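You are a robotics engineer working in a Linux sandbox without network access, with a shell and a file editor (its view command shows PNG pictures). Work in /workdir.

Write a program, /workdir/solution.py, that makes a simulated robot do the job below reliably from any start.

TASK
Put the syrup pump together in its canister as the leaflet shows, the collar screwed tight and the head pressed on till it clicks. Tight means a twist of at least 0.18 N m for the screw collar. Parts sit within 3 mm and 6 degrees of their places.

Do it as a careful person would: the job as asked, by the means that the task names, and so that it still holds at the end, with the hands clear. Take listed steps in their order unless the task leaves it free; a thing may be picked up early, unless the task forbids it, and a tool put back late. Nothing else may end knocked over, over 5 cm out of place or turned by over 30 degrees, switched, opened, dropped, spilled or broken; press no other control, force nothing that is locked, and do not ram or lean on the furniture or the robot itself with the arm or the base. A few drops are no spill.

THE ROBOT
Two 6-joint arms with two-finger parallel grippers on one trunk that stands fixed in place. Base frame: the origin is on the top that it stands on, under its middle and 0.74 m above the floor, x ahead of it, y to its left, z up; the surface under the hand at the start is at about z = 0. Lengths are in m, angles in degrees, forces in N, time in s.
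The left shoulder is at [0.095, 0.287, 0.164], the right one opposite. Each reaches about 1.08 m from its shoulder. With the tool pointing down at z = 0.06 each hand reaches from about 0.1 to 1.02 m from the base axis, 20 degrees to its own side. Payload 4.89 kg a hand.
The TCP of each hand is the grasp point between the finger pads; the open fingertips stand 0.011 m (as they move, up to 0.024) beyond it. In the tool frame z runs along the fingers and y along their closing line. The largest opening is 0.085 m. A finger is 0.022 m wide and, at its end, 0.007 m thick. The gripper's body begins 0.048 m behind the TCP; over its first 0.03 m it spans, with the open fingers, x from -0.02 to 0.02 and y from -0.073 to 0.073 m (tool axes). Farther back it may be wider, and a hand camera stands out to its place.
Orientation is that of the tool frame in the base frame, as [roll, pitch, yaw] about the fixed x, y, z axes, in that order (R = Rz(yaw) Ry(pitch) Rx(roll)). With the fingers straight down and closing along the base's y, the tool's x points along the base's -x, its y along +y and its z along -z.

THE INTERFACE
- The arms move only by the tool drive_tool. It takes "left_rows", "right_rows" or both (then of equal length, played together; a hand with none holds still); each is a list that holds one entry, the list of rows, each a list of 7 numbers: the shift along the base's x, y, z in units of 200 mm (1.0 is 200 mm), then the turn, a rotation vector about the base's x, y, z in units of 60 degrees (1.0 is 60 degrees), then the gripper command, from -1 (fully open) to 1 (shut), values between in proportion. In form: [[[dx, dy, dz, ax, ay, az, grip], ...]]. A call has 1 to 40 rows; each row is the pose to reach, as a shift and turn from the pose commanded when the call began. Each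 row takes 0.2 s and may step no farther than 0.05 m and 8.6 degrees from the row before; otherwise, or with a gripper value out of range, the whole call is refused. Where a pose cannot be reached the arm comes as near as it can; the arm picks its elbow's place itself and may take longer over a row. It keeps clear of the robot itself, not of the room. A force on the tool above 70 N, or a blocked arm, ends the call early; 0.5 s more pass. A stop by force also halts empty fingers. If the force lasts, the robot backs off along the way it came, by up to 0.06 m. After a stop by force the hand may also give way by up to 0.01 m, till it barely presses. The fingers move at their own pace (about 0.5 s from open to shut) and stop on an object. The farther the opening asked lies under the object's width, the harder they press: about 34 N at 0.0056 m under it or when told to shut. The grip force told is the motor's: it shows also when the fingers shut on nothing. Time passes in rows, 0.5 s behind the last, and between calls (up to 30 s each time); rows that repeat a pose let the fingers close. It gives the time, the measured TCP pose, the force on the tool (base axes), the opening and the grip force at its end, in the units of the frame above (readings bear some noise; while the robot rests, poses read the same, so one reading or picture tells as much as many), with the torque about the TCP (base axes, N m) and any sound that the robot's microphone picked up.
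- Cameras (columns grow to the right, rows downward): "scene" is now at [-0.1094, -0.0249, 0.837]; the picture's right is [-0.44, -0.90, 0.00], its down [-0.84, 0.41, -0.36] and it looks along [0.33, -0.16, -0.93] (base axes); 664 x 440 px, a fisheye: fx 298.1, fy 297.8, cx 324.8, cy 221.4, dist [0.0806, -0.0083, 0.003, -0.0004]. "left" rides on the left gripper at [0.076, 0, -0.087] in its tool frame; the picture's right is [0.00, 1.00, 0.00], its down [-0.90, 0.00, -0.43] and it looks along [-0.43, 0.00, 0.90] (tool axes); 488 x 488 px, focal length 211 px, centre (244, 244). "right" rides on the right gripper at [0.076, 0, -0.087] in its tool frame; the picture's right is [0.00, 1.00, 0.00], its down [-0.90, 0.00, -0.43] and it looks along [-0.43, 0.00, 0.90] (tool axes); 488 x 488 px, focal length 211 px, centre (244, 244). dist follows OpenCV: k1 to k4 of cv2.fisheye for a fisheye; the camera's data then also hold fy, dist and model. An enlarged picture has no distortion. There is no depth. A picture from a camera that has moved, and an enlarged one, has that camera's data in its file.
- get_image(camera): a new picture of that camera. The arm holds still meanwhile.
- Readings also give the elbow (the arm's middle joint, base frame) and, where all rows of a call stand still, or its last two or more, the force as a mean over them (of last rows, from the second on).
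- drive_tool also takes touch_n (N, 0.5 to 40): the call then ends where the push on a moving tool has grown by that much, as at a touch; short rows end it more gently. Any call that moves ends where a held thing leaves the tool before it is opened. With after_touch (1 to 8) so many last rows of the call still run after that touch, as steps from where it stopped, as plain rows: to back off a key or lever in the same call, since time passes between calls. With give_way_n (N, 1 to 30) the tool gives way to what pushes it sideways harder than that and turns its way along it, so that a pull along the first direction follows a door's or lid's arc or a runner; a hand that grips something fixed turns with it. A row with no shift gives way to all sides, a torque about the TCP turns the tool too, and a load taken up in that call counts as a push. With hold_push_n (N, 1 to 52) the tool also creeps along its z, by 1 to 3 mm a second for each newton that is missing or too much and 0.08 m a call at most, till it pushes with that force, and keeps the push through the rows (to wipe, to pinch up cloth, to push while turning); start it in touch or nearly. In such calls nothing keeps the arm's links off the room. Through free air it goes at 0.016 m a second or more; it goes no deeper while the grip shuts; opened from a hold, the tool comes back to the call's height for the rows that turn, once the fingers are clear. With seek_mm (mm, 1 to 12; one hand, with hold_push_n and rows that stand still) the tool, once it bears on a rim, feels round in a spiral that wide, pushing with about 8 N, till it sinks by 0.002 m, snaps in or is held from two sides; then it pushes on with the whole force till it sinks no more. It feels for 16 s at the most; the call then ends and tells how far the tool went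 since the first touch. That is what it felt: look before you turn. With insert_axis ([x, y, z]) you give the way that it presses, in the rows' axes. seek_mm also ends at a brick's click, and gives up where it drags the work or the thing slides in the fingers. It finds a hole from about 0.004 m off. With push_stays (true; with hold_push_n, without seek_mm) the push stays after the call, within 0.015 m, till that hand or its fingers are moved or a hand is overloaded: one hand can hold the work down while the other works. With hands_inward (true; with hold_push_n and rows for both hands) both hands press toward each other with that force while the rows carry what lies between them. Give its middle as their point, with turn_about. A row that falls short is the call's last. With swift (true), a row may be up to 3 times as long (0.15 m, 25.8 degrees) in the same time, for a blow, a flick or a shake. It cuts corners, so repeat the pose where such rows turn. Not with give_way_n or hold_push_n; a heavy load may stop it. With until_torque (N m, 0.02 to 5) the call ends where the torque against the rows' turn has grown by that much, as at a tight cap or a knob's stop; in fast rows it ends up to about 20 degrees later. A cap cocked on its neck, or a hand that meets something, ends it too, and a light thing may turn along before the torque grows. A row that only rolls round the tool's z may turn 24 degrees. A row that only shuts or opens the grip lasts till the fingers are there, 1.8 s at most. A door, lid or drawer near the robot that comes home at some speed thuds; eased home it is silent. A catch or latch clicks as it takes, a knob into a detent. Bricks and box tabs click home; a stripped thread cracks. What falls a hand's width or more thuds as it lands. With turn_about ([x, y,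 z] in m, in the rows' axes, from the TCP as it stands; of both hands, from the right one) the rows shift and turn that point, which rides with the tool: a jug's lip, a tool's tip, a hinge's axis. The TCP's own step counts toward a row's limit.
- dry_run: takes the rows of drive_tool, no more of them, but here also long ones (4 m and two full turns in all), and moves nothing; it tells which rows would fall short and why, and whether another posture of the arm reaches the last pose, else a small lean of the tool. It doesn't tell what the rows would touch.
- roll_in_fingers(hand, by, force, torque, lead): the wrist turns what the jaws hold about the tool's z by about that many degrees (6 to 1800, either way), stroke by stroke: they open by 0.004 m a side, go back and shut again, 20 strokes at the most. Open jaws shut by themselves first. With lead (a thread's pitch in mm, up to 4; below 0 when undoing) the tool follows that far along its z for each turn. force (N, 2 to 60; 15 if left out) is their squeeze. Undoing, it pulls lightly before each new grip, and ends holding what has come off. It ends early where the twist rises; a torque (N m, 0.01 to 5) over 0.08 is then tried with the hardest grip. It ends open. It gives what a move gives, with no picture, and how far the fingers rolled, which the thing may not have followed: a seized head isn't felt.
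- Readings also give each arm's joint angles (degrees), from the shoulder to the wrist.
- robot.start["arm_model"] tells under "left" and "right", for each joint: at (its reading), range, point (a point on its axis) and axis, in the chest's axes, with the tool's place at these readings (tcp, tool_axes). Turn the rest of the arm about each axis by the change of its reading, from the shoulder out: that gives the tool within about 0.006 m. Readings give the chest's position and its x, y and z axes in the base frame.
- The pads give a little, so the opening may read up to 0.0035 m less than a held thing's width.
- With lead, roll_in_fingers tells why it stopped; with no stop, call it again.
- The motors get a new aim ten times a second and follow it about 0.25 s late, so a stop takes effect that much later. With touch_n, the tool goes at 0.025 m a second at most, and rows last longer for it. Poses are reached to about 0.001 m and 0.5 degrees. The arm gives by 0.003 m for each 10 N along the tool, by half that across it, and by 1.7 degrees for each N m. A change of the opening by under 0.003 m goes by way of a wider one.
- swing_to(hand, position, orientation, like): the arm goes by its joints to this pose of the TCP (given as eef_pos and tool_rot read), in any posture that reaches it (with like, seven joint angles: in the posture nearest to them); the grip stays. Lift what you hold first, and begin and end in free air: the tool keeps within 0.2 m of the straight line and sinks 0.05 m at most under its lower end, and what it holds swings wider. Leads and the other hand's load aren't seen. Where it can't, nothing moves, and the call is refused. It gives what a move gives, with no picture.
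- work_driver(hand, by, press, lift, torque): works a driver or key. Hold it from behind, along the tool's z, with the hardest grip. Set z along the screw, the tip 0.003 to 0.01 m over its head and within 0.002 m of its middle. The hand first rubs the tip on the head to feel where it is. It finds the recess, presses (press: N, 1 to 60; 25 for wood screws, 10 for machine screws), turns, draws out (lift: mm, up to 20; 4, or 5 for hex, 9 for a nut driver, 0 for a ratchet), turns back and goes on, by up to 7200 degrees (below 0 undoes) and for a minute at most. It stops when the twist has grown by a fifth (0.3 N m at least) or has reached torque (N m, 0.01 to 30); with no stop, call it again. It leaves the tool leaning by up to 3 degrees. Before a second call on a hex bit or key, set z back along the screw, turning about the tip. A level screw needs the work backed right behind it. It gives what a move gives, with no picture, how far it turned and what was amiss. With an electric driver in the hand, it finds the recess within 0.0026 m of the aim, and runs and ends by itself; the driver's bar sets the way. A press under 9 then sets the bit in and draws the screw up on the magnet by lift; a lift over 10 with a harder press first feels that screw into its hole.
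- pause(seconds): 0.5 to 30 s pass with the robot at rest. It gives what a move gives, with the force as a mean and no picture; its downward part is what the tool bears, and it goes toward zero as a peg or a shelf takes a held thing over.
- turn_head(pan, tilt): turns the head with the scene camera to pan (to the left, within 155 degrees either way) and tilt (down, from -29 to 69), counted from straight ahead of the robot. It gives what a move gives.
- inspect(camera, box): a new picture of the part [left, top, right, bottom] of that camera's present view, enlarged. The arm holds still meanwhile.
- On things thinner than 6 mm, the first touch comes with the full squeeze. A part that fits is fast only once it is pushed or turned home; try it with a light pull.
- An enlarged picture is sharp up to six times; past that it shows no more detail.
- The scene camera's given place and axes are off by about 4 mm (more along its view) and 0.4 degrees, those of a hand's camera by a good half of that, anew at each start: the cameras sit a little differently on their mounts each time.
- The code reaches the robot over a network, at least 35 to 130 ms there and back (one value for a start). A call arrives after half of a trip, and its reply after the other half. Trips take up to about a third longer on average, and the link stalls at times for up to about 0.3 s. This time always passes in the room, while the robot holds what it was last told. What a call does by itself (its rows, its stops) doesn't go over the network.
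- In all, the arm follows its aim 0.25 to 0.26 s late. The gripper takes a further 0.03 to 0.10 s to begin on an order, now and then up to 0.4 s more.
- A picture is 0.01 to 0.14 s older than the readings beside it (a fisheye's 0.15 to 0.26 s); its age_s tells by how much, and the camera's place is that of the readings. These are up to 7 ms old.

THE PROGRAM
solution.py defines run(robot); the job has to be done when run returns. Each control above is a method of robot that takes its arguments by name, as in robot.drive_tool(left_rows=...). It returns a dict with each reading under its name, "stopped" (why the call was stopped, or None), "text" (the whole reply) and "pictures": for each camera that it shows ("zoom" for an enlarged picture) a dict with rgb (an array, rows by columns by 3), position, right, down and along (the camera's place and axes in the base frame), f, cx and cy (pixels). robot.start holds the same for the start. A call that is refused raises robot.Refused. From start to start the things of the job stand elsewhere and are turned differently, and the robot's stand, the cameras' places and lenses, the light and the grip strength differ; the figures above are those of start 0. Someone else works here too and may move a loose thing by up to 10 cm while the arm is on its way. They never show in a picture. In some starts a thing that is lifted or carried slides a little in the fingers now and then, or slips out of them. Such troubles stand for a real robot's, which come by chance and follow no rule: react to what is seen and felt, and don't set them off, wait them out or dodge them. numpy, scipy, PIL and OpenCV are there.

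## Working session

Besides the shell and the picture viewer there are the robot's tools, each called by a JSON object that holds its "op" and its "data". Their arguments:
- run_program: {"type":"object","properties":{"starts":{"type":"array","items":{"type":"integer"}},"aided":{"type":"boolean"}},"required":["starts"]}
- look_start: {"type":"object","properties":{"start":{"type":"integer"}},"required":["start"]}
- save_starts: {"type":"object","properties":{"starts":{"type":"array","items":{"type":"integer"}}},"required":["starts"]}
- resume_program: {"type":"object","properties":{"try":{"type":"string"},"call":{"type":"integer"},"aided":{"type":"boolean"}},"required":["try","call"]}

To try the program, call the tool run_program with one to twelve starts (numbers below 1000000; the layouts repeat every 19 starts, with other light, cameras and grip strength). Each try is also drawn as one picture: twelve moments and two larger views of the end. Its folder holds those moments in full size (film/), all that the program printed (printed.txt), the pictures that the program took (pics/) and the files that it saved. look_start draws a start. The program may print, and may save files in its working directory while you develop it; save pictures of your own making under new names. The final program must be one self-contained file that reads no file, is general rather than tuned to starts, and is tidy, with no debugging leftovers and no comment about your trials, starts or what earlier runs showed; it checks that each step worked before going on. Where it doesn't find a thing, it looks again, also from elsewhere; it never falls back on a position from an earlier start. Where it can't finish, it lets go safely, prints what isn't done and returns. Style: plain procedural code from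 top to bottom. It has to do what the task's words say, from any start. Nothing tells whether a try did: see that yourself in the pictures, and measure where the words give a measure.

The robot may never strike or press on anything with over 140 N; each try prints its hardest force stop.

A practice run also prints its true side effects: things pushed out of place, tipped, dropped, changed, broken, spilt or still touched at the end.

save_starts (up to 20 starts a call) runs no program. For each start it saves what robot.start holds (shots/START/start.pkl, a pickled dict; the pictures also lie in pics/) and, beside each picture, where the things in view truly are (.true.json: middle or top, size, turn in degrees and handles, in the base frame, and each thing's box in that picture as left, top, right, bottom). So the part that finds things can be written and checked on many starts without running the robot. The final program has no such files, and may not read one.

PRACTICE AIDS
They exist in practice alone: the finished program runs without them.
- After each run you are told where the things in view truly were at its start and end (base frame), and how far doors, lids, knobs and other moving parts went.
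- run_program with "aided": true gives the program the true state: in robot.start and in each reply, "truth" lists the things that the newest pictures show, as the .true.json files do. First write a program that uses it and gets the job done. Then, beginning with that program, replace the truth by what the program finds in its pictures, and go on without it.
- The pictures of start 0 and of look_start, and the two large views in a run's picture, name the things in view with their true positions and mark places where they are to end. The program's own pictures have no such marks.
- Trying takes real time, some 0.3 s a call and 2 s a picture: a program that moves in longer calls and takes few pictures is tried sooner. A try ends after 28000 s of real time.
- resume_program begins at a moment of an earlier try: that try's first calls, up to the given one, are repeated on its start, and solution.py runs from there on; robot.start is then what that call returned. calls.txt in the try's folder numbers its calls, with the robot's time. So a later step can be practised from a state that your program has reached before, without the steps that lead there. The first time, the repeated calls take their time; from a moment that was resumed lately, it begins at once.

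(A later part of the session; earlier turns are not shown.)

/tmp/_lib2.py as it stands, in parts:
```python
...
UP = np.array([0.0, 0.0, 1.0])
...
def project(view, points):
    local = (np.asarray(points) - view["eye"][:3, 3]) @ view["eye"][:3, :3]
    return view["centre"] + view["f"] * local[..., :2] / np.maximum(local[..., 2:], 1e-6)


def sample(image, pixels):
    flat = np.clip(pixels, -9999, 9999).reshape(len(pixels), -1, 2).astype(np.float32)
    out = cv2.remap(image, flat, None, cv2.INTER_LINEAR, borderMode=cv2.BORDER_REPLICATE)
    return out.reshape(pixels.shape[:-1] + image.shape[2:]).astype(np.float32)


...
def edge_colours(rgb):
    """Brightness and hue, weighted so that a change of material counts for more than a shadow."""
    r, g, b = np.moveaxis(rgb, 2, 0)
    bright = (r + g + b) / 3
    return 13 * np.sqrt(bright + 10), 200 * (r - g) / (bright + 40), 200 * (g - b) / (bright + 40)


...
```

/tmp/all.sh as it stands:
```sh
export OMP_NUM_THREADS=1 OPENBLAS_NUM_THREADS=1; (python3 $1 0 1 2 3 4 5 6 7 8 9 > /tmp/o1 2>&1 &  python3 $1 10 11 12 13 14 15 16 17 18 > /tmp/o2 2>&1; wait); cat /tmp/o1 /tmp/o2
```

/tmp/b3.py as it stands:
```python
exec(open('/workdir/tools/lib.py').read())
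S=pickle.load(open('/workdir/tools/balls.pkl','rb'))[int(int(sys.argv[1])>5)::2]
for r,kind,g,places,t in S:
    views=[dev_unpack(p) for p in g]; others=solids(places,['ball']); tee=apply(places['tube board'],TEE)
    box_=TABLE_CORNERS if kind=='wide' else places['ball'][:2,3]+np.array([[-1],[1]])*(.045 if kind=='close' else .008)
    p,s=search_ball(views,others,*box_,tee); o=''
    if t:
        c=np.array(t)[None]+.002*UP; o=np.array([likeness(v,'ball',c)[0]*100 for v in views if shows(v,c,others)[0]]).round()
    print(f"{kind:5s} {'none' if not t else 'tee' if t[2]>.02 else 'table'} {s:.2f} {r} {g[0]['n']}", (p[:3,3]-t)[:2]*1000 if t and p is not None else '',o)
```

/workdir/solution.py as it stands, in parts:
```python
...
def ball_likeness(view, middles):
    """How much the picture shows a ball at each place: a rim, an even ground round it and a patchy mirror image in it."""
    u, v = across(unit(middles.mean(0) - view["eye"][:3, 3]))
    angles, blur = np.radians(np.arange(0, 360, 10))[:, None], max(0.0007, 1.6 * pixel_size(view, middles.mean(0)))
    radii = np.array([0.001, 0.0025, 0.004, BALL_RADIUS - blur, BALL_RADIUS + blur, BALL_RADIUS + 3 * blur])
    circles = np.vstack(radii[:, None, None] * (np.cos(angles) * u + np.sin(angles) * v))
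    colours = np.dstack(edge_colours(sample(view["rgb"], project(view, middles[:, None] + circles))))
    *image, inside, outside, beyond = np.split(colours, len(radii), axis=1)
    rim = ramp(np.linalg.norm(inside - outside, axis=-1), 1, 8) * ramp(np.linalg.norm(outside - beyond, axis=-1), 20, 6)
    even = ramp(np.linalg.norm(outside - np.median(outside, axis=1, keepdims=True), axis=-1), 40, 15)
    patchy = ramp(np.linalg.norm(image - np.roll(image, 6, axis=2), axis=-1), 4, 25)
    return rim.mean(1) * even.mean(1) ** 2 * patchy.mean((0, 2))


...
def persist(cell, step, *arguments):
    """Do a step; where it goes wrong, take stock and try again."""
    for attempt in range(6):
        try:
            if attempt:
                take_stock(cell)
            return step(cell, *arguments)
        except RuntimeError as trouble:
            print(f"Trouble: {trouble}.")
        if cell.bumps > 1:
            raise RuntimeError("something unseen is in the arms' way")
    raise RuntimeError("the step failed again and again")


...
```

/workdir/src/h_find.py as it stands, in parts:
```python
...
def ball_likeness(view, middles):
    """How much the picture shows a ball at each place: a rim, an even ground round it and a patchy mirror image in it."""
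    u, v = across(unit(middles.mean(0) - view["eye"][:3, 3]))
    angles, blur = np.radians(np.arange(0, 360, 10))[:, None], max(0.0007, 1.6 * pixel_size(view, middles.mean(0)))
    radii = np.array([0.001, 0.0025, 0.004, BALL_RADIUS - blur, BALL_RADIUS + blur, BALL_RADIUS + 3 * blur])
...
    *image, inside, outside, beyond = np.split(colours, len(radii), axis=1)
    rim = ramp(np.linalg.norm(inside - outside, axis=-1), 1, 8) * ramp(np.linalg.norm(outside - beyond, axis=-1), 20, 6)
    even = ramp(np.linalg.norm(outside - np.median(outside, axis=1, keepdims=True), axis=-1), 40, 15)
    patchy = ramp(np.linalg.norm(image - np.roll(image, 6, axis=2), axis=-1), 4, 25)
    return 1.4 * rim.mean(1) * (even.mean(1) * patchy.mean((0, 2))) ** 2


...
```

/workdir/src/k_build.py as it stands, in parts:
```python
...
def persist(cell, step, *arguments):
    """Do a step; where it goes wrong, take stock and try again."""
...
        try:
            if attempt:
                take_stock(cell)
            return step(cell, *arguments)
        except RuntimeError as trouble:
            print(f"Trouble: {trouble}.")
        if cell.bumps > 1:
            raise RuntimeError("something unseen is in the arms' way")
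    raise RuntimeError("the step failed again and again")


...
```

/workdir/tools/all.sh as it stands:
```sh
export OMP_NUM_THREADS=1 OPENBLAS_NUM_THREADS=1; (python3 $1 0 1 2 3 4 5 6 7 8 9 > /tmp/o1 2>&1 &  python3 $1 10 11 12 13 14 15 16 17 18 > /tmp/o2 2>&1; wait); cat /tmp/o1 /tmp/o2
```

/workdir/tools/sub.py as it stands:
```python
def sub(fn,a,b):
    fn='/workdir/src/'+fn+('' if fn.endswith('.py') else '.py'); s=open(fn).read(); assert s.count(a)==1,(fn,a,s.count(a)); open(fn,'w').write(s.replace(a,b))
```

View /tmp/show.png

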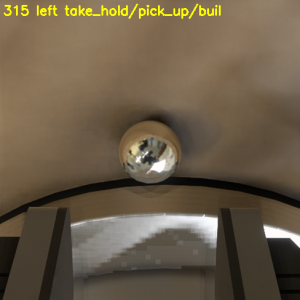

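```bash
cd /workdir; python3 - <<'E'
exec(open('tools/sub.py').read())
sub('h_find','''    circles = np.vstack(radii[:, None, None] * (np.cos(angles) * u + np.sin(angles) * v))
    colours = np.dstack(edge_colours(sample(view["rgb"], project(view, middles[:, None] + circles))))
''','''    circles = radii[:, None, None] * (np.cos(angles) * u + np.sin(angles) * v)
    circles[:3] += 0.0025 * UP
    colours = np.dstack(edge_colours(sample(view["rgb"], project(view, middles[:, None] + np.vstack(circles)))))
''')
sub('k_build',"for attempt in range(6):","for attempt in range(8):")
E
time bash tools/all.sh /tmp/b3.py | sort > /tmp/b1.txt; for k in "close table" "near  table" "wide  table" "close tee" "near  tee" "wide  tee"; do grep "$k" /tmp/b1.txt | head -4; done; grep none /tmp/b1.txt | tail -2; echo; grep -E "\[ ?-?[2-9]\.|[ -][2-9]\.[0-9 ]\] \[" /tmp/b1.txt
```

```text
close table 0.08 025_start31 257 [203.  87.] []
close table 0.35 026_start22 189 [-0.5  0.5] [89. 91.]
close table 0.42 025_start37 188 [-0.5  0.5] [85. 91.]
close table 0.43 025_start26 194 [0.  0.5] [84. 84.]
near  table 0.17 025_start31 263 [197.   86.5] []
near  table 0.25 026_start31 232 [-1.   0.5] [100.]
near  table 0.25 026_start31 320 [-0.5  1. ] [100.]
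near  table 0.38 025_start37 194 [-1.  -0.5] [86.]
wide  table 0.19 025_start22 161 [ 444. -222.] []
wide  table 0.19 025_start22 196 [ 444. -222.] []
wide  table 0.25 026_start19 193 [-3.5  0.5] [46.]
wide  table 0.33 026_start22 161 [-1.   0.5] [60. 55. 59.]
close tee 0.44 025_start26 135 [0.5 1. ] [84. 86.]
close tee 0.52 024_start10 133 [-1.  1.] [93. 95.]
close tee 0.52 024_start17 128 [0.5 0. ] [89. 89.]
close tee 0.52 024_start18 138 [0.5 1. ] [82. 83.]
near  tee 0.27 024_start9 143 [0.  0.5] [92.]
near  tee 0.33 025_start37 135 [-1.  -0.5] [89.]
near  tee 0.39 024_start13 137 [-0.5 -0.5] [97.]
near  tee 0.39 024_start17 135 [-0.5  0. ] [100.]
wide  tee 0.40 026_start19 64 [-1.5  1. ] [53. 40. 47.]
wide  tee 0.41 024_start17 62 [-0.5 -0.5] [48. 50. 56.]
wide  tee 0.41 024_start18 66 [-1.5  1. ] [40. 42. 52.]
wide  tee 0.41 025_start19 64 [-1.  0.] [51. 45. 49.]
wide  none 0.20 025_start26 311  
wide  none 0.22 025_start37 291  

near  table 0.38 026_start24 315 [ 2.5 -5.5] [100.]
near  tee 0.56 025_start26 142 [-2.   0.5] [93.]
wide  table 0.25 026_start19 193 [-3.5  0.5] [46.]
wide  table 0.34 026_start19 162 [-2.5  0.5] [69. 58.]
real	0m27.875s
user	0m51.396s
sys	0m2.997s
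```

```bash
cd /workdir; for n in barrel plunger collar ring head; do echo -n "$n: "; for f in runs/02[0-6]_*/log.txt; do grep "home_in $n" $f | awk '{print $1, $5}' | sort -k1,1n -k2,2r | awk '!s[$1]++ {print $2}'; done | sort -n | tr '\n' ' '; echo; done; for n in leaflet canister "tube board" "pin board" head plunger ring barrel collar spring; do echo -n "survey $n: "; grep -h "find_between \['survey'\] $n" runs/02[0-6]_*/log.txt | sed "s/.*$n //" | awk '{print $1}' | sort -n | head -12 | tr '\n' ' '; echo; done; for k in locate take_hold; do for n in head plunger ring barrel collar spring; do echo -n "$k $n: "; grep -h "find_at \['$k'\] $n" runs/02[0-6]_*/log.txt | sed "s/.*$n //" | awk '{print $1}' | sort -n | head -8 | tr '\n' ' '; echo; done; done; grep -h "load.*head" runs/02[56]_*/log.txt | cut -c1-140
```

```text
barrel: 0.16 0.24 0.24 0.25 0.25 0.25 0.26 0.27 0.27 0.28 0.28 0.29 0.29 0.29 0.30 0.30 0.30 0.31 0.31 0.31 0.32 0.33 0.33 0.33 0.36 0.38 0.43 
plunger: 0.04 0.04 0.05 0.05 0.49 0.60 0.61 0.62 0.62 0.64 0.65 0.65 0.65 0.66 0.67 0.68 0.68 0.68 0.70 0.70 0.71 0.74 0.75 0.76 
collar: 0.08 0.37 0.44 0.45 0.46 0.47 0.51 0.51 0.51 0.53 0.53 0.53 0.53 0.54 0.54 0.54 0.55 0.55 0.55 0.57 0.59 
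ring: 0.05 0.07 0.58 0.60 0.63 0.64 0.65 0.65 0.67 0.69 0.69 0.72 0.72 0.72 0.73 0.74 0.74 0.77 0.79 0.81 0.83 0.85 
head: 0.04 0.04 0.04 0.04 0.04 0.04 0.04 0.48 0.52 0.55 0.56 0.57 0.59 0.60 0.60 0.63 0.65 0.66 0.67 0.67 0.67 0.68 0.68 0.68 0.69 0.69 0.69 0.70 0.70 0.70 0.70 0.70 0.71 0.72 0.72 0.73 0.77 
survey leaflet: 0.35 0.39 0.41 0.42 0.42 0.42 0.43 0.43 0.44 0.47 0.48 0.49 
survey canister: 0.36 0.37 0.38 0.38 0.38 0.39 0.39 0.39 0.40 0.41 0.41 0.41 
survey tube board: 0.57 0.58 0.59 0.60 0.61 0.61 0.62 0.62 0.62 0.63 0.64 0.64 
survey pin board: 0.45 0.49 0.51 0.51 0.52 0.53 0.53 0.53 0.54 0.54 0.54 0.56 
survey head: 0.57 0.63 0.67 0.68 0.70 0.70 0.70 0.71 0.71 0.72 0.72 0.73 
survey plunger: 0.47 0.53 0.54 0.55 0.57 0.57 0.58 0.58 0.61 0.63 0.63 0.63 
survey ring: 0.46 0.51 0.54 0.55 0.56 0.57 0.57 0.60 0.61 0.63 0.63 0.64 
survey barrel: 0.37 0.41 0.46 0.48 0.48 0.52 0.55 0.55 0.56 0.56 0.57 0.57 
survey collar: 0.26 0.29 0.38 0.40 0.40 0.46 0.48 0.49 0.50 0.50 0.51 0.53 
survey spring: 0.36 0.38 0.44 0.44 0.45 0.47 0.49 0.49 0.50 0.50 0.50 0.50 
locate head: 0.71 0.75 0.76 0.77 0.79 0.80 0.80 0.81 
locate plunger: 0.54 0.57 0.59 0.59 0.60 0.61 0.62 0.63 
locate ring: 0.58 0.59 0.60 0.60 0.62 0.62 0.62 0.62 
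locate barrel: 0.55 0.55 0.57 0.57 0.57 0.57 0.59 0.61 
locate collar: 0.31 0.32 0.35 0.36 0.38 0.40 0.43 0.44 
locate spring: 0.49 0.49 0.50 0.50 0.50 0.51 0.52 0.53 
take_hold head: 0.02 0.53 0.61 0.66 0.69 0.69 0.70 0.71 
take_hold plunger: 0.45 0.45 0.52 0.58 0.60 0.62 0.62 0.62 
take_hold ring: 0.01 0.40 0.43 0.46 0.63 0.64 0.70 0.72 
take_hold barrel: 0.07 0.43 0.49 0.53 0.53 0.55 0.56 0.56 
take_hold collar: 0.01 0.02 0.26 0.27 0.32 0.33 0.37 0.37 
take_hold spring: 0.45 0.47 0.48 0.49 0.50 0.50 0.50 0.50 
 510   900     fit ['measure_load', 'lower_in'] head 0.56 at [194.1 -33.2 252.9] tilt 0.3 err [ 0.1 -0.2 -0.1] ttilt 1 dyaw 0.1 moved [ 0.2 
 510   900     fit ['measure_load', 'lower_in'] head 0.59 at [194.1 -33.7 252.9] tilt 1.2 err [ 0.1 -0.7 -0.1] ttilt 1 dyaw 0.1 moved [ 0.2 
 510   900     fit ['measure_load', 'lower_in'] head 0.56 at [194.3 -33.3 253. ] tilt 2.0 err [ 0.3 -0.3 -0. ] ttilt 1 dyaw 0.4 moved [-2.9 
 510   900     fit ['measure_load', 'lower_in'] head 0.58 at [194.1 -33.7 252.9] tilt 0.5 err [ 0.1 -0.7 -0.1] ttilt 1 dyaw 0.0 moved [ 3.6 
 510   900     fit ['measure_load', 'lower_in'] head 0.59 at [194.1 -33.8 252.9] tilt 1.0 err [ 0.1 -0.8 -0.1] ttilt 1 dyaw 0.1 moved [-0.  
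 510   900     fit ['measure_load', 'lower_in'] head 0.59 at [194.1 -33.7 252.9] tilt 1.2 err [ 0.1 -0.7 -0.1] ttilt 1 dyaw 0.1 moved [-0. -
 510   900     fit ['measure_load', 'lower_in'] head 0.59 at [194.2 -33.7 252.9] tilt 2.1 err [ 0.2 -0.7 -0.1] ttilt 1 dyaw 0.2 moved [-3.3 
 510   900     fit ['measure_load', 'lower_in'] head 0.58 at [194.1 -33.8 252.9] tilt 0.6 err [ 0.1 -0.8 -0.1] ttilt 1 dyaw -0.0 moved [ 3.4
 510   900     fit ['measure_load', 'lower_in'] head 0.58 at [194.1 -33.8 252.9] tilt 1.2 err [ 0.1 -0.8 -0.1] ttilt 1 dyaw 0.0 moved [ 0. -
 510   900     fit ['measure_load', 'lower_in'] head 0.59 at [194.1 -33.7 252.9] tilt 1.2 err [ 0.1 -0.7 -0.1] ttilt 1 dyaw 0.1 moved [-0. -
 510   900     fit ['measure_load', 'lower_in'] head 0.59 at [194.2 -33.7 252.9] tilt 2.1 err [ 0.2 -0.7 -0.1] ttilt 1 dyaw 0.2 moved [-3.3 
 510   900     fit ['measure_load', 'lower_in'] head 0.58 at [194.1 -33.8 252.9] tilt 0.6 err [ 0.1 -0.8 -0.1] ttilt 1 dyaw -0.0 moved [ 3.4
 510   900     fit ['measure_load', 'lower_in'] head 0.58 at [194.1 -33.8 252.9] tilt 1.2 err [ 0.1 -0.8 -0.1] ttilt 1 dyaw 0.1 moved [-0.  
 521   913     fit ['measure_load', 'press_on'] head 0.61 at [193.6 -32.7 219.7] tilt 0.1 err [ 0.6 -0.7 -0.3] ttilt 0 dyaw 0.1 moved [0.2 0
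 521   913     fit ['measure_load', 'press_on'] head 0.62 at [193.6 -32.8 219.7] tilt 0.2 err [ 0.6 -0.8 -0.3] ttilt 0 dyaw 0.2 moved [ 0. -
 521   913     fit ['measure_load', 'press_on'] head 0.61 at [193.6 -32.7 219.6] tilt 0.6 err [ 0.6 -0.7 -0.4] ttilt 0 dyaw 0.2 moved [-3.4 
 521   913     fit ['measure_load', 'press_on'] head 0.62 at [193.6 -32.8 219.7] tilt 0.8 err [ 0.6 -0.8 -0.3] ttilt 0 dyaw 0.0 moved [ 3.4 
 521   913     fit ['measure_load', 'press_on'] head 0.62 at [193.6 -32.8 219.7] tilt 0.2 err [ 0.6 -0.8 -0.3] ttilt 0 dyaw 0.2 moved [0.1 0
 521   913     fit ['measure_load', 'press_on'] head 0.62 at [193.6 -32.8 219.7] tilt 0.2 err [ 0.6 -0.8 -0.3] ttilt 0 dyaw 0.2 moved [ 0. -
 521   913     fit ['measure_load', 'press_on'] head 0.61 at [193.6 -32.7 219.6] tilt 0.6 err [ 0.6 -0.7 -0.4] ttilt 0 dyaw 0.2 moved [-3.4 
 521   913     fit ['measure_load', 'press_on'] head 0.62 at [193.6 -32.8 219.7] tilt 0.8 err [ 0.6 -0.8 -0.3] ttilt 0 dyaw 0.0 moved [ 3.4 
 521   913     fit ['measure_load', 'press_on'] head 0.63 at [193.6 -32.8 219.7] tilt 0.3 err [ 0.6 -0.8 -0.3] ttilt 0 dyaw 0.1 moved [-0. -
 521   913     fit ['measure_load', 'press_on'] head 0.62 at [193.6 -32.8 219.7] tilt 0.2 err [ 0.6 -0.8 -0.3] ttilt 0 dyaw 0.2 moved [ 0. -
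 521   913     fit ['measure_load', 'press_on'] head 0.61 at [193.6 -32.7 219.6] tilt 0.6 err [ 0.6 -0.7 -0.4] ttilt 0 dyaw 0.2 moved [-3.4 
 521   913     fit ['measure_load', 'press_on'] head 0.62 at [193.6 -32.8 219.7] tilt 0.8 err [ 0.6 -0.8 -0.3] ttilt 0 dyaw 0.0 moved [ 3.4 
 521   913     fit ['measure_load', 'press_on'] head 0.62 at [193.6 -32.8 219.7] tilt 0.2 err [ 0.6 -0.8 -0.3] ttilt 0 dyaw 0.2 moved [0.1 0
 525   926     fit ['measure_load', 'press_on'] head 0.51 at [192.9 -32.6 219.2] tilt 0.1 err [-0.1 -0.6 -0.8] ttilt 0 dyaw 0.2 moved [ 0.2 
 525   926     fit ['measure_load', 'press_on'] head 0.53 at [193.  -32.5 219.1] tilt 1.4 err [-0.  -0.5 -0.9] ttilt 0 dyaw 0.6 moved [ 0.6 
 525   926     fit ['measure_load', 'press_on'] head 0.53 at [193.  -32.5 219.1] tilt 2.0 err [ 0.  -0.5 -0.9] ttilt 0 dyaw 0.7 moved [-2.9 
 525   926     fit ['measure_load', 'press_on'] head 0.53 at [192.9 -32.4 219.1] tilt 0.6 err [-0.1 -0.4 -0.9] ttilt 0 dyaw 0.5 moved [ 3.8 
 525   926     fit ['measure_load', 'press_on'] head 0.52 at [193.  -32.5 219.1] tilt 1.7 err [-0.  -0.5 -0.9] ttilt 0 dyaw 0.7 moved [ 0.1 
 525   926     fit ['measure_load', 'press_on'] head 0.53 at [193.  -32.5 219.1] tilt 1.7 err [-0.  -0.5 -0.9] ttilt 0 dyaw 0.7 moved [ 0.1 
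 525   926     fit ['measure_load', 'press_on'] head 0.52 at [193.  -32.5 219.1] tilt 2.1 err [ 0.  -0.5 -0.9] ttilt 0 dyaw 0.7 moved [-3.4 
 525   926     fit ['measure_load', 'press_on'] head 0.53 at [192.9 -32.3 219.1] tilt 0.7 err [-0.1 -0.3 -0.9] ttilt 0 dyaw 0.5 moved [ 3.3 
 525   926     fit ['measure_load', 'press_on'] head 0.53 at [193.  -32.5 219.1] tilt 1.7 err [-0.  -0.5 -0.9] ttilt 0 dyaw 0.6 moved [-0. -
 525   926     fit ['measure_load', 'press_on'] head 0.53 at [193.  -32.5 219.1] tilt 1.7 err [-0.  -0.5 -0.9] ttilt 0 dyaw 0.7 moved [ 0.1 
 525   926     fit ['measure_load', 'press_on'] head 0.52 at [193.  -32.5 219.1] tilt 2.1 err [ 0.  -0.5 -0.9] ttilt 0 dyaw 0.7 moved [-3.4 
 525   926     fit ['measure_load', 'press_on'] head 0.53 at [192.9 -32.3 219.1] tilt 0.7 err [-0.1 -0.3 -0.9] ttilt 0 dyaw 0.5 moved [ 3.3 
 525   926     fit ['measure_load', 'press_on'] head 0.53 at [193.  -32.5 219.1] tilt 1.6 err [-0.  -0.5 -0.9] ttilt 0 dyaw 0.7 moved [0. 0.
 553   932     fit ['measure_load', 'lower_in'] head 0.58 at [270.3 -39.9 253.8] tilt 0.3 err [ 0.3  0.1 -0.2] ttilt 1 dyaw -0.1 moved [0.6 
 553   932     fit ['measure_load', 'lower_in'] head 0.62 at [270.2 -39.9 254. ] tilt 1.4 err [ 0.2  0.1 -0. ] ttilt 1 dyaw -0.2 moved [ 0.3
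 553   932     fit ['measure_load', 'lower_in'] head 0.61 at [270.3 -40.  254. ] tilt 2.1 err [ 0.3  0.  -0. ] ttilt 1 dyaw -0.1 moved [-1.3
 553   932     fit ['measure_load', 'lower_in'] head 0.61 at [270.2 -39.8 254. ] tilt 0.7 err [0.2 0.2 0. ] ttilt 1 dyaw -0.4 moved [ 1.7 -2
 553   932     fit ['measure_load', 'lower_in'] head 0.61 at [270.2 -39.9 254. ] tilt 1.6 err [ 0.2  0.1 -0. ] ttilt 1 dyaw -0.2 moved [ 0. 
 553   932     fit ['measure_load', 'lower_in'] head 0.62 at [270.2 -39.9 254. ] tilt 1.6 err [ 0.2  0.1 -0. ] ttilt 1 dyaw -0.2 moved [ 0. 
 553   932     fit ['measure_load', 'lower_in'] head 0.61 at [270.3 -40.  254. ] tilt 2.2 err [ 0.3 -0.  -0. ] ttilt 1 dyaw -0.1 moved [-1.5
 553   932     fit ['measure_load', 'lower_in'] head 0.61 at [270.2 -39.8 254. ] tilt 0.9 err [ 0.2  0.2 -0. ] ttilt 1 dyaw -0.4 moved [ 1.5
 553   932     fit ['measure_load', 'lower_in'] head 0.61 at [270.2 -39.9 254. ] tilt 1.6 err [ 0.2  0.1 -0. ] ttilt 1 dyaw -0.2 moved [ 0. 
 553   932     fit ['measure_load', 'lower_in'] head 0.62 at [270.2 -39.9 254. ] tilt 1.6 err [ 0.2  0.1 -0. ] ttilt 1 dyaw -0.2 moved [ 0. 
 553   932     fit ['measure_load', 'lower_in'] head 0.61 at [270.3 -40.  254. ] tilt 2.2 err [ 0.3 -0.  -0. ] ttilt 1 dyaw -0.1 moved [-1.5
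 553   932     fit ['measure_load', 'lower_in'] head 0.61 at [270.2 -39.8 254. ] tilt 0.9 err [ 0.2  0.2 -0. ] ttilt 1 dyaw -0.4 moved [ 1.5
 553   932     fit ['measure_load', 'lower_in'] head 0.61 at [270.3 -39.9 254. ] tilt 1.6 err [ 0.3  0.1 -0. ] ttilt 1 dyaw -0.2 moved [ 0. 
 559   941     fit ['measure_load', 'press_on'] head 0.61 at [270.6 -38.9 220.9] tilt 0.1 err [0.6 0.1 0.9] ttilt 1 dyaw -0.3 moved [ 0.1 -0
 559   941     fit ['measure_load', 'press_on'] head 0.62 at [270.5 -38.9 220.8] tilt 0.7 err [0.5 0.1 0.8] ttilt 1 dyaw -0.4 moved [-0.3  0
 559   941     fit ['measure_load', 'press_on'] head 0.60 at [270.8 -39.  221. ] tilt 1.3 err [0.8 0.  1. ] ttilt 1 dyaw -0.0 moved [-1.3  2
 559   941     fit ['measure_load', 'press_on'] head 0.62 at [270.5 -38.8 220.8] tilt 1.4 err [0.5 0.2 0.8] ttilt 1 dyaw -0.5 moved [ 1.3 -2
 559   941     fit ['measure_load', 'press_on'] head 0.62 at [270.4 -39.  220.8] tilt 0.8 err [0.4 0.  0.8] ttilt 1 dyaw -0.4 moved [ 0. -0.
 559   941     fit ['measure_load', 'press_on'] head 0.62 at [270.5 -38.9 220.8] tilt 0.7 err [0.5 0.1 0.8] ttilt 1 dyaw -0.4 moved [-0.3  0
 559   941     fit ['measure_load', 'press_on'] head 0.60 at [270.8 -39.  221. ] tilt 1.3 err [0.8 0.  1. ] ttilt 1 dyaw -0.0 moved [-1.3  2
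 559   941     fit ['measure_load', 'press_on'] head 0.62 at [270.5 -38.8 220.8] tilt 1.4 err [0.5 0.2 0.8] ttilt 1 dyaw -0.5 moved [ 1.3 -2
 559   941     fit ['measure_load', 'press_on'] head 0.62 at [270.4 -38.9 220.8] tilt 0.8 err [0.4 0.1 0.8] ttilt 1 dyaw -0.4 moved [-0.  0.
 559   941     fit ['measure_load', 'press_on'] head 0.62 at [270.5 -38.9 220.8] tilt 0.7 err [0.5 0.1 0.8] ttilt 1 dyaw -0.4 moved [-0.3  0
 559   941     fit ['measure_load', 'press_on'] head 0.60 at [270.8 -39.  221. ] tilt 1.3 err [0.8 0.  1. ] ttilt 1 dyaw -0.0 moved [-1.3  2
 559   941     fit ['measure_load', 'press_on'] head 0.62 at [270.5 -38.8 220.8] tilt 1.4 err [0.5 0.2 0.8] ttilt 1 dyaw -0.5 moved [ 1.3 -2
 559   941     fit ['measure_load', 'press_on'] head 0.62 at [270.4 -39.  220.8] tilt 0.8 err [0.4 0.  0.8] ttilt 1 dyaw -0.4 moved [ 0. -0.
 562   946     fit ['measure_load', 'press_on'] head 0.58 at [270.2 -39.  220.4] tilt 0.1 err [ 0.2 -0.   0.4] ttilt 1 dyaw -0.1 moved [ 0.1
 562   946     fit ['measure_load', 'press_on'] head 0.58 at [270.2 -39.  220.4] tilt 0.2 err [ 0.2 -0.   0.4] ttilt 1 dyaw -0.3 moved [-0.1
 562   946     fit ['measure_load', 'press_on'] head 0.58 at [270.2 -39.  220.4] tilt 0.3 err [ 0.2 -0.   0.4] ttilt 1 dyaw -0.2 moved [-1.7
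 562   946     fit ['measure_load', 'press_on'] head 0.58 at [270.1 -39.  220.4] tilt 0.6 err [0.1 0.  0.4] ttilt 1 dyaw -0.3 moved [ 1.5 -2
 562   946     fit ['measure_load', 'press_on'] head 0.58 at [270.2 -39.  220.4] tilt 0.1 err [ 0.2 -0.   0.4] ttilt 1 dyaw -0.3 moved [-0. 
 562   946     fit ['measure_load', 'press_on'] head 0.58 at [270.2 -39.  220.4] tilt 0.2 err [ 0.2 -0.   0.4] ttilt 1 dyaw -0.3 moved [-0.1
 562   946     fit ['measure_load', 'press_on'] head 0.58 at [270.2 -39.  220.4] tilt 0.3 err [ 0.2 -0.   0.4] ttilt 1 dyaw -0.2 moved [-1.7
 562   946     fit ['measure_load', 'press_on'] head 0.58 at [270.1 -39.  220.4] tilt 0.6 err [0.1 0.  0.4] ttilt 1 dyaw -0.3 moved [ 1.5 -2
 562   946     fit ['measure_load', 'press_on'] head 0.58 at [270.2 -39.  220.4] tilt 0.1 err [ 0.2 -0.   0.4] ttilt 1 dyaw -0.3 moved [ 0. 
 562   946     fit ['measure_load', 'press_on'] head 0.58 at [270.2 -39.  220.4] tilt 0.2 err [ 0.2 -0.   0.4] ttilt 1 dyaw -0.3 moved [-0.1
 562   946     fit ['measure_load', 'press_on'] head 0.58 at [270.2 -39.  220.4] tilt 0.3 err [ 0.2 -0.   0.4] ttilt 1 dyaw -0.2 moved [-1.7
 562   946     fit ['measure_load', 'press_on'] head 0.58 at [270.1 -39.  220.4] tilt 0.6 err [0.1 0.  0.4] ttilt 1 dyaw -0.3 moved [ 1.5 -2
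 562   946     fit ['measure_load', 'press_on'] head 0.58 at [270.2 -39.  220.4] tilt 0.1 err [ 0.2 -0.   0.4] ttilt 1 dyaw -0.3 moved [-0. 
 787  1301     load ['lower_in'] head 2 at [365.7  77.  254.1] tilt 2.1 err [-0.3 -0.   0.1] ttilt 2 dyaw -0.3
 793  1310     load ['press_on'] head 2 at [363.7  76.7 220.4] tilt 0.2 err [-0.3  0.7  0.4] ttilt 1 dyaw 0.2
 797  1320     load ['press_on'] head 4 at [363.7  76.5 220.3] tilt 0.2 err [-0.3  0.5 -0.7] ttilt 1 dyaw 0.2
 611  1127     load ['lower_in'] head 2 at [399.8  -4.7 253.4] tilt 0.1 err [-0.2  0.3 -1.6] ttilt 0 dyaw 0.2
 618  1137     load ['press_on'] head 2 at [398.8  -5.9 218.9] tilt 0.1 err [-0.2  0.1 -2.1] ttilt 0 dyaw -0.4
 622  1148     load ['press_on'] head 4 at [398.7  -6.  219. ] tilt 0.2 err [-0.3  1.  -1. ] ttilt 1 dyaw -0.2
```

```bash
cd /workdir && ls && ls src tools && cat src/[a-z]_*.py > solution.py && python -c "import ast;ast.parse(open('solution.py').read())" && wc solution.py && grep -n "truth\|open(" solution.py | head
```

```text
__pycache__
old
pics
runs
shots
solution.py
src
start0
tools
src:
a_base.py
b_solid.py
c_shapes.py
d_arm.py
dev_drop.py
dev_drop2.py
dev_hooks.py
dev_phys.py
dev_resume.py
dev_tools.py
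e_move.py
f_see.py
g_fit.py
h_find.py
i_survey.py
j_grip.py
k_build.py

tools:
P0.pkl
P1.pkl
P10.pkl
P11.pkl
P12.pkl
P13.pkl
P14.pkl
P15.pkl
P16.pkl
P17.pkl
P18.pkl
P2.pkl
P3.pkl
P4.pkl
P5.pkl
P6.pkl
P7.pkl
P8.pkl
P9.pkl
all.sh
balls.pkl
drops.py
fake.py
lib.py
loads.pkl
mk.sh
mont.py
mounts.pkl
peek.py
peek2.py
plan.py
rep.sh
res.sh
shapefit.py
show.py
sub.py
surv.py
 1768 11273 89923 solution.py
```

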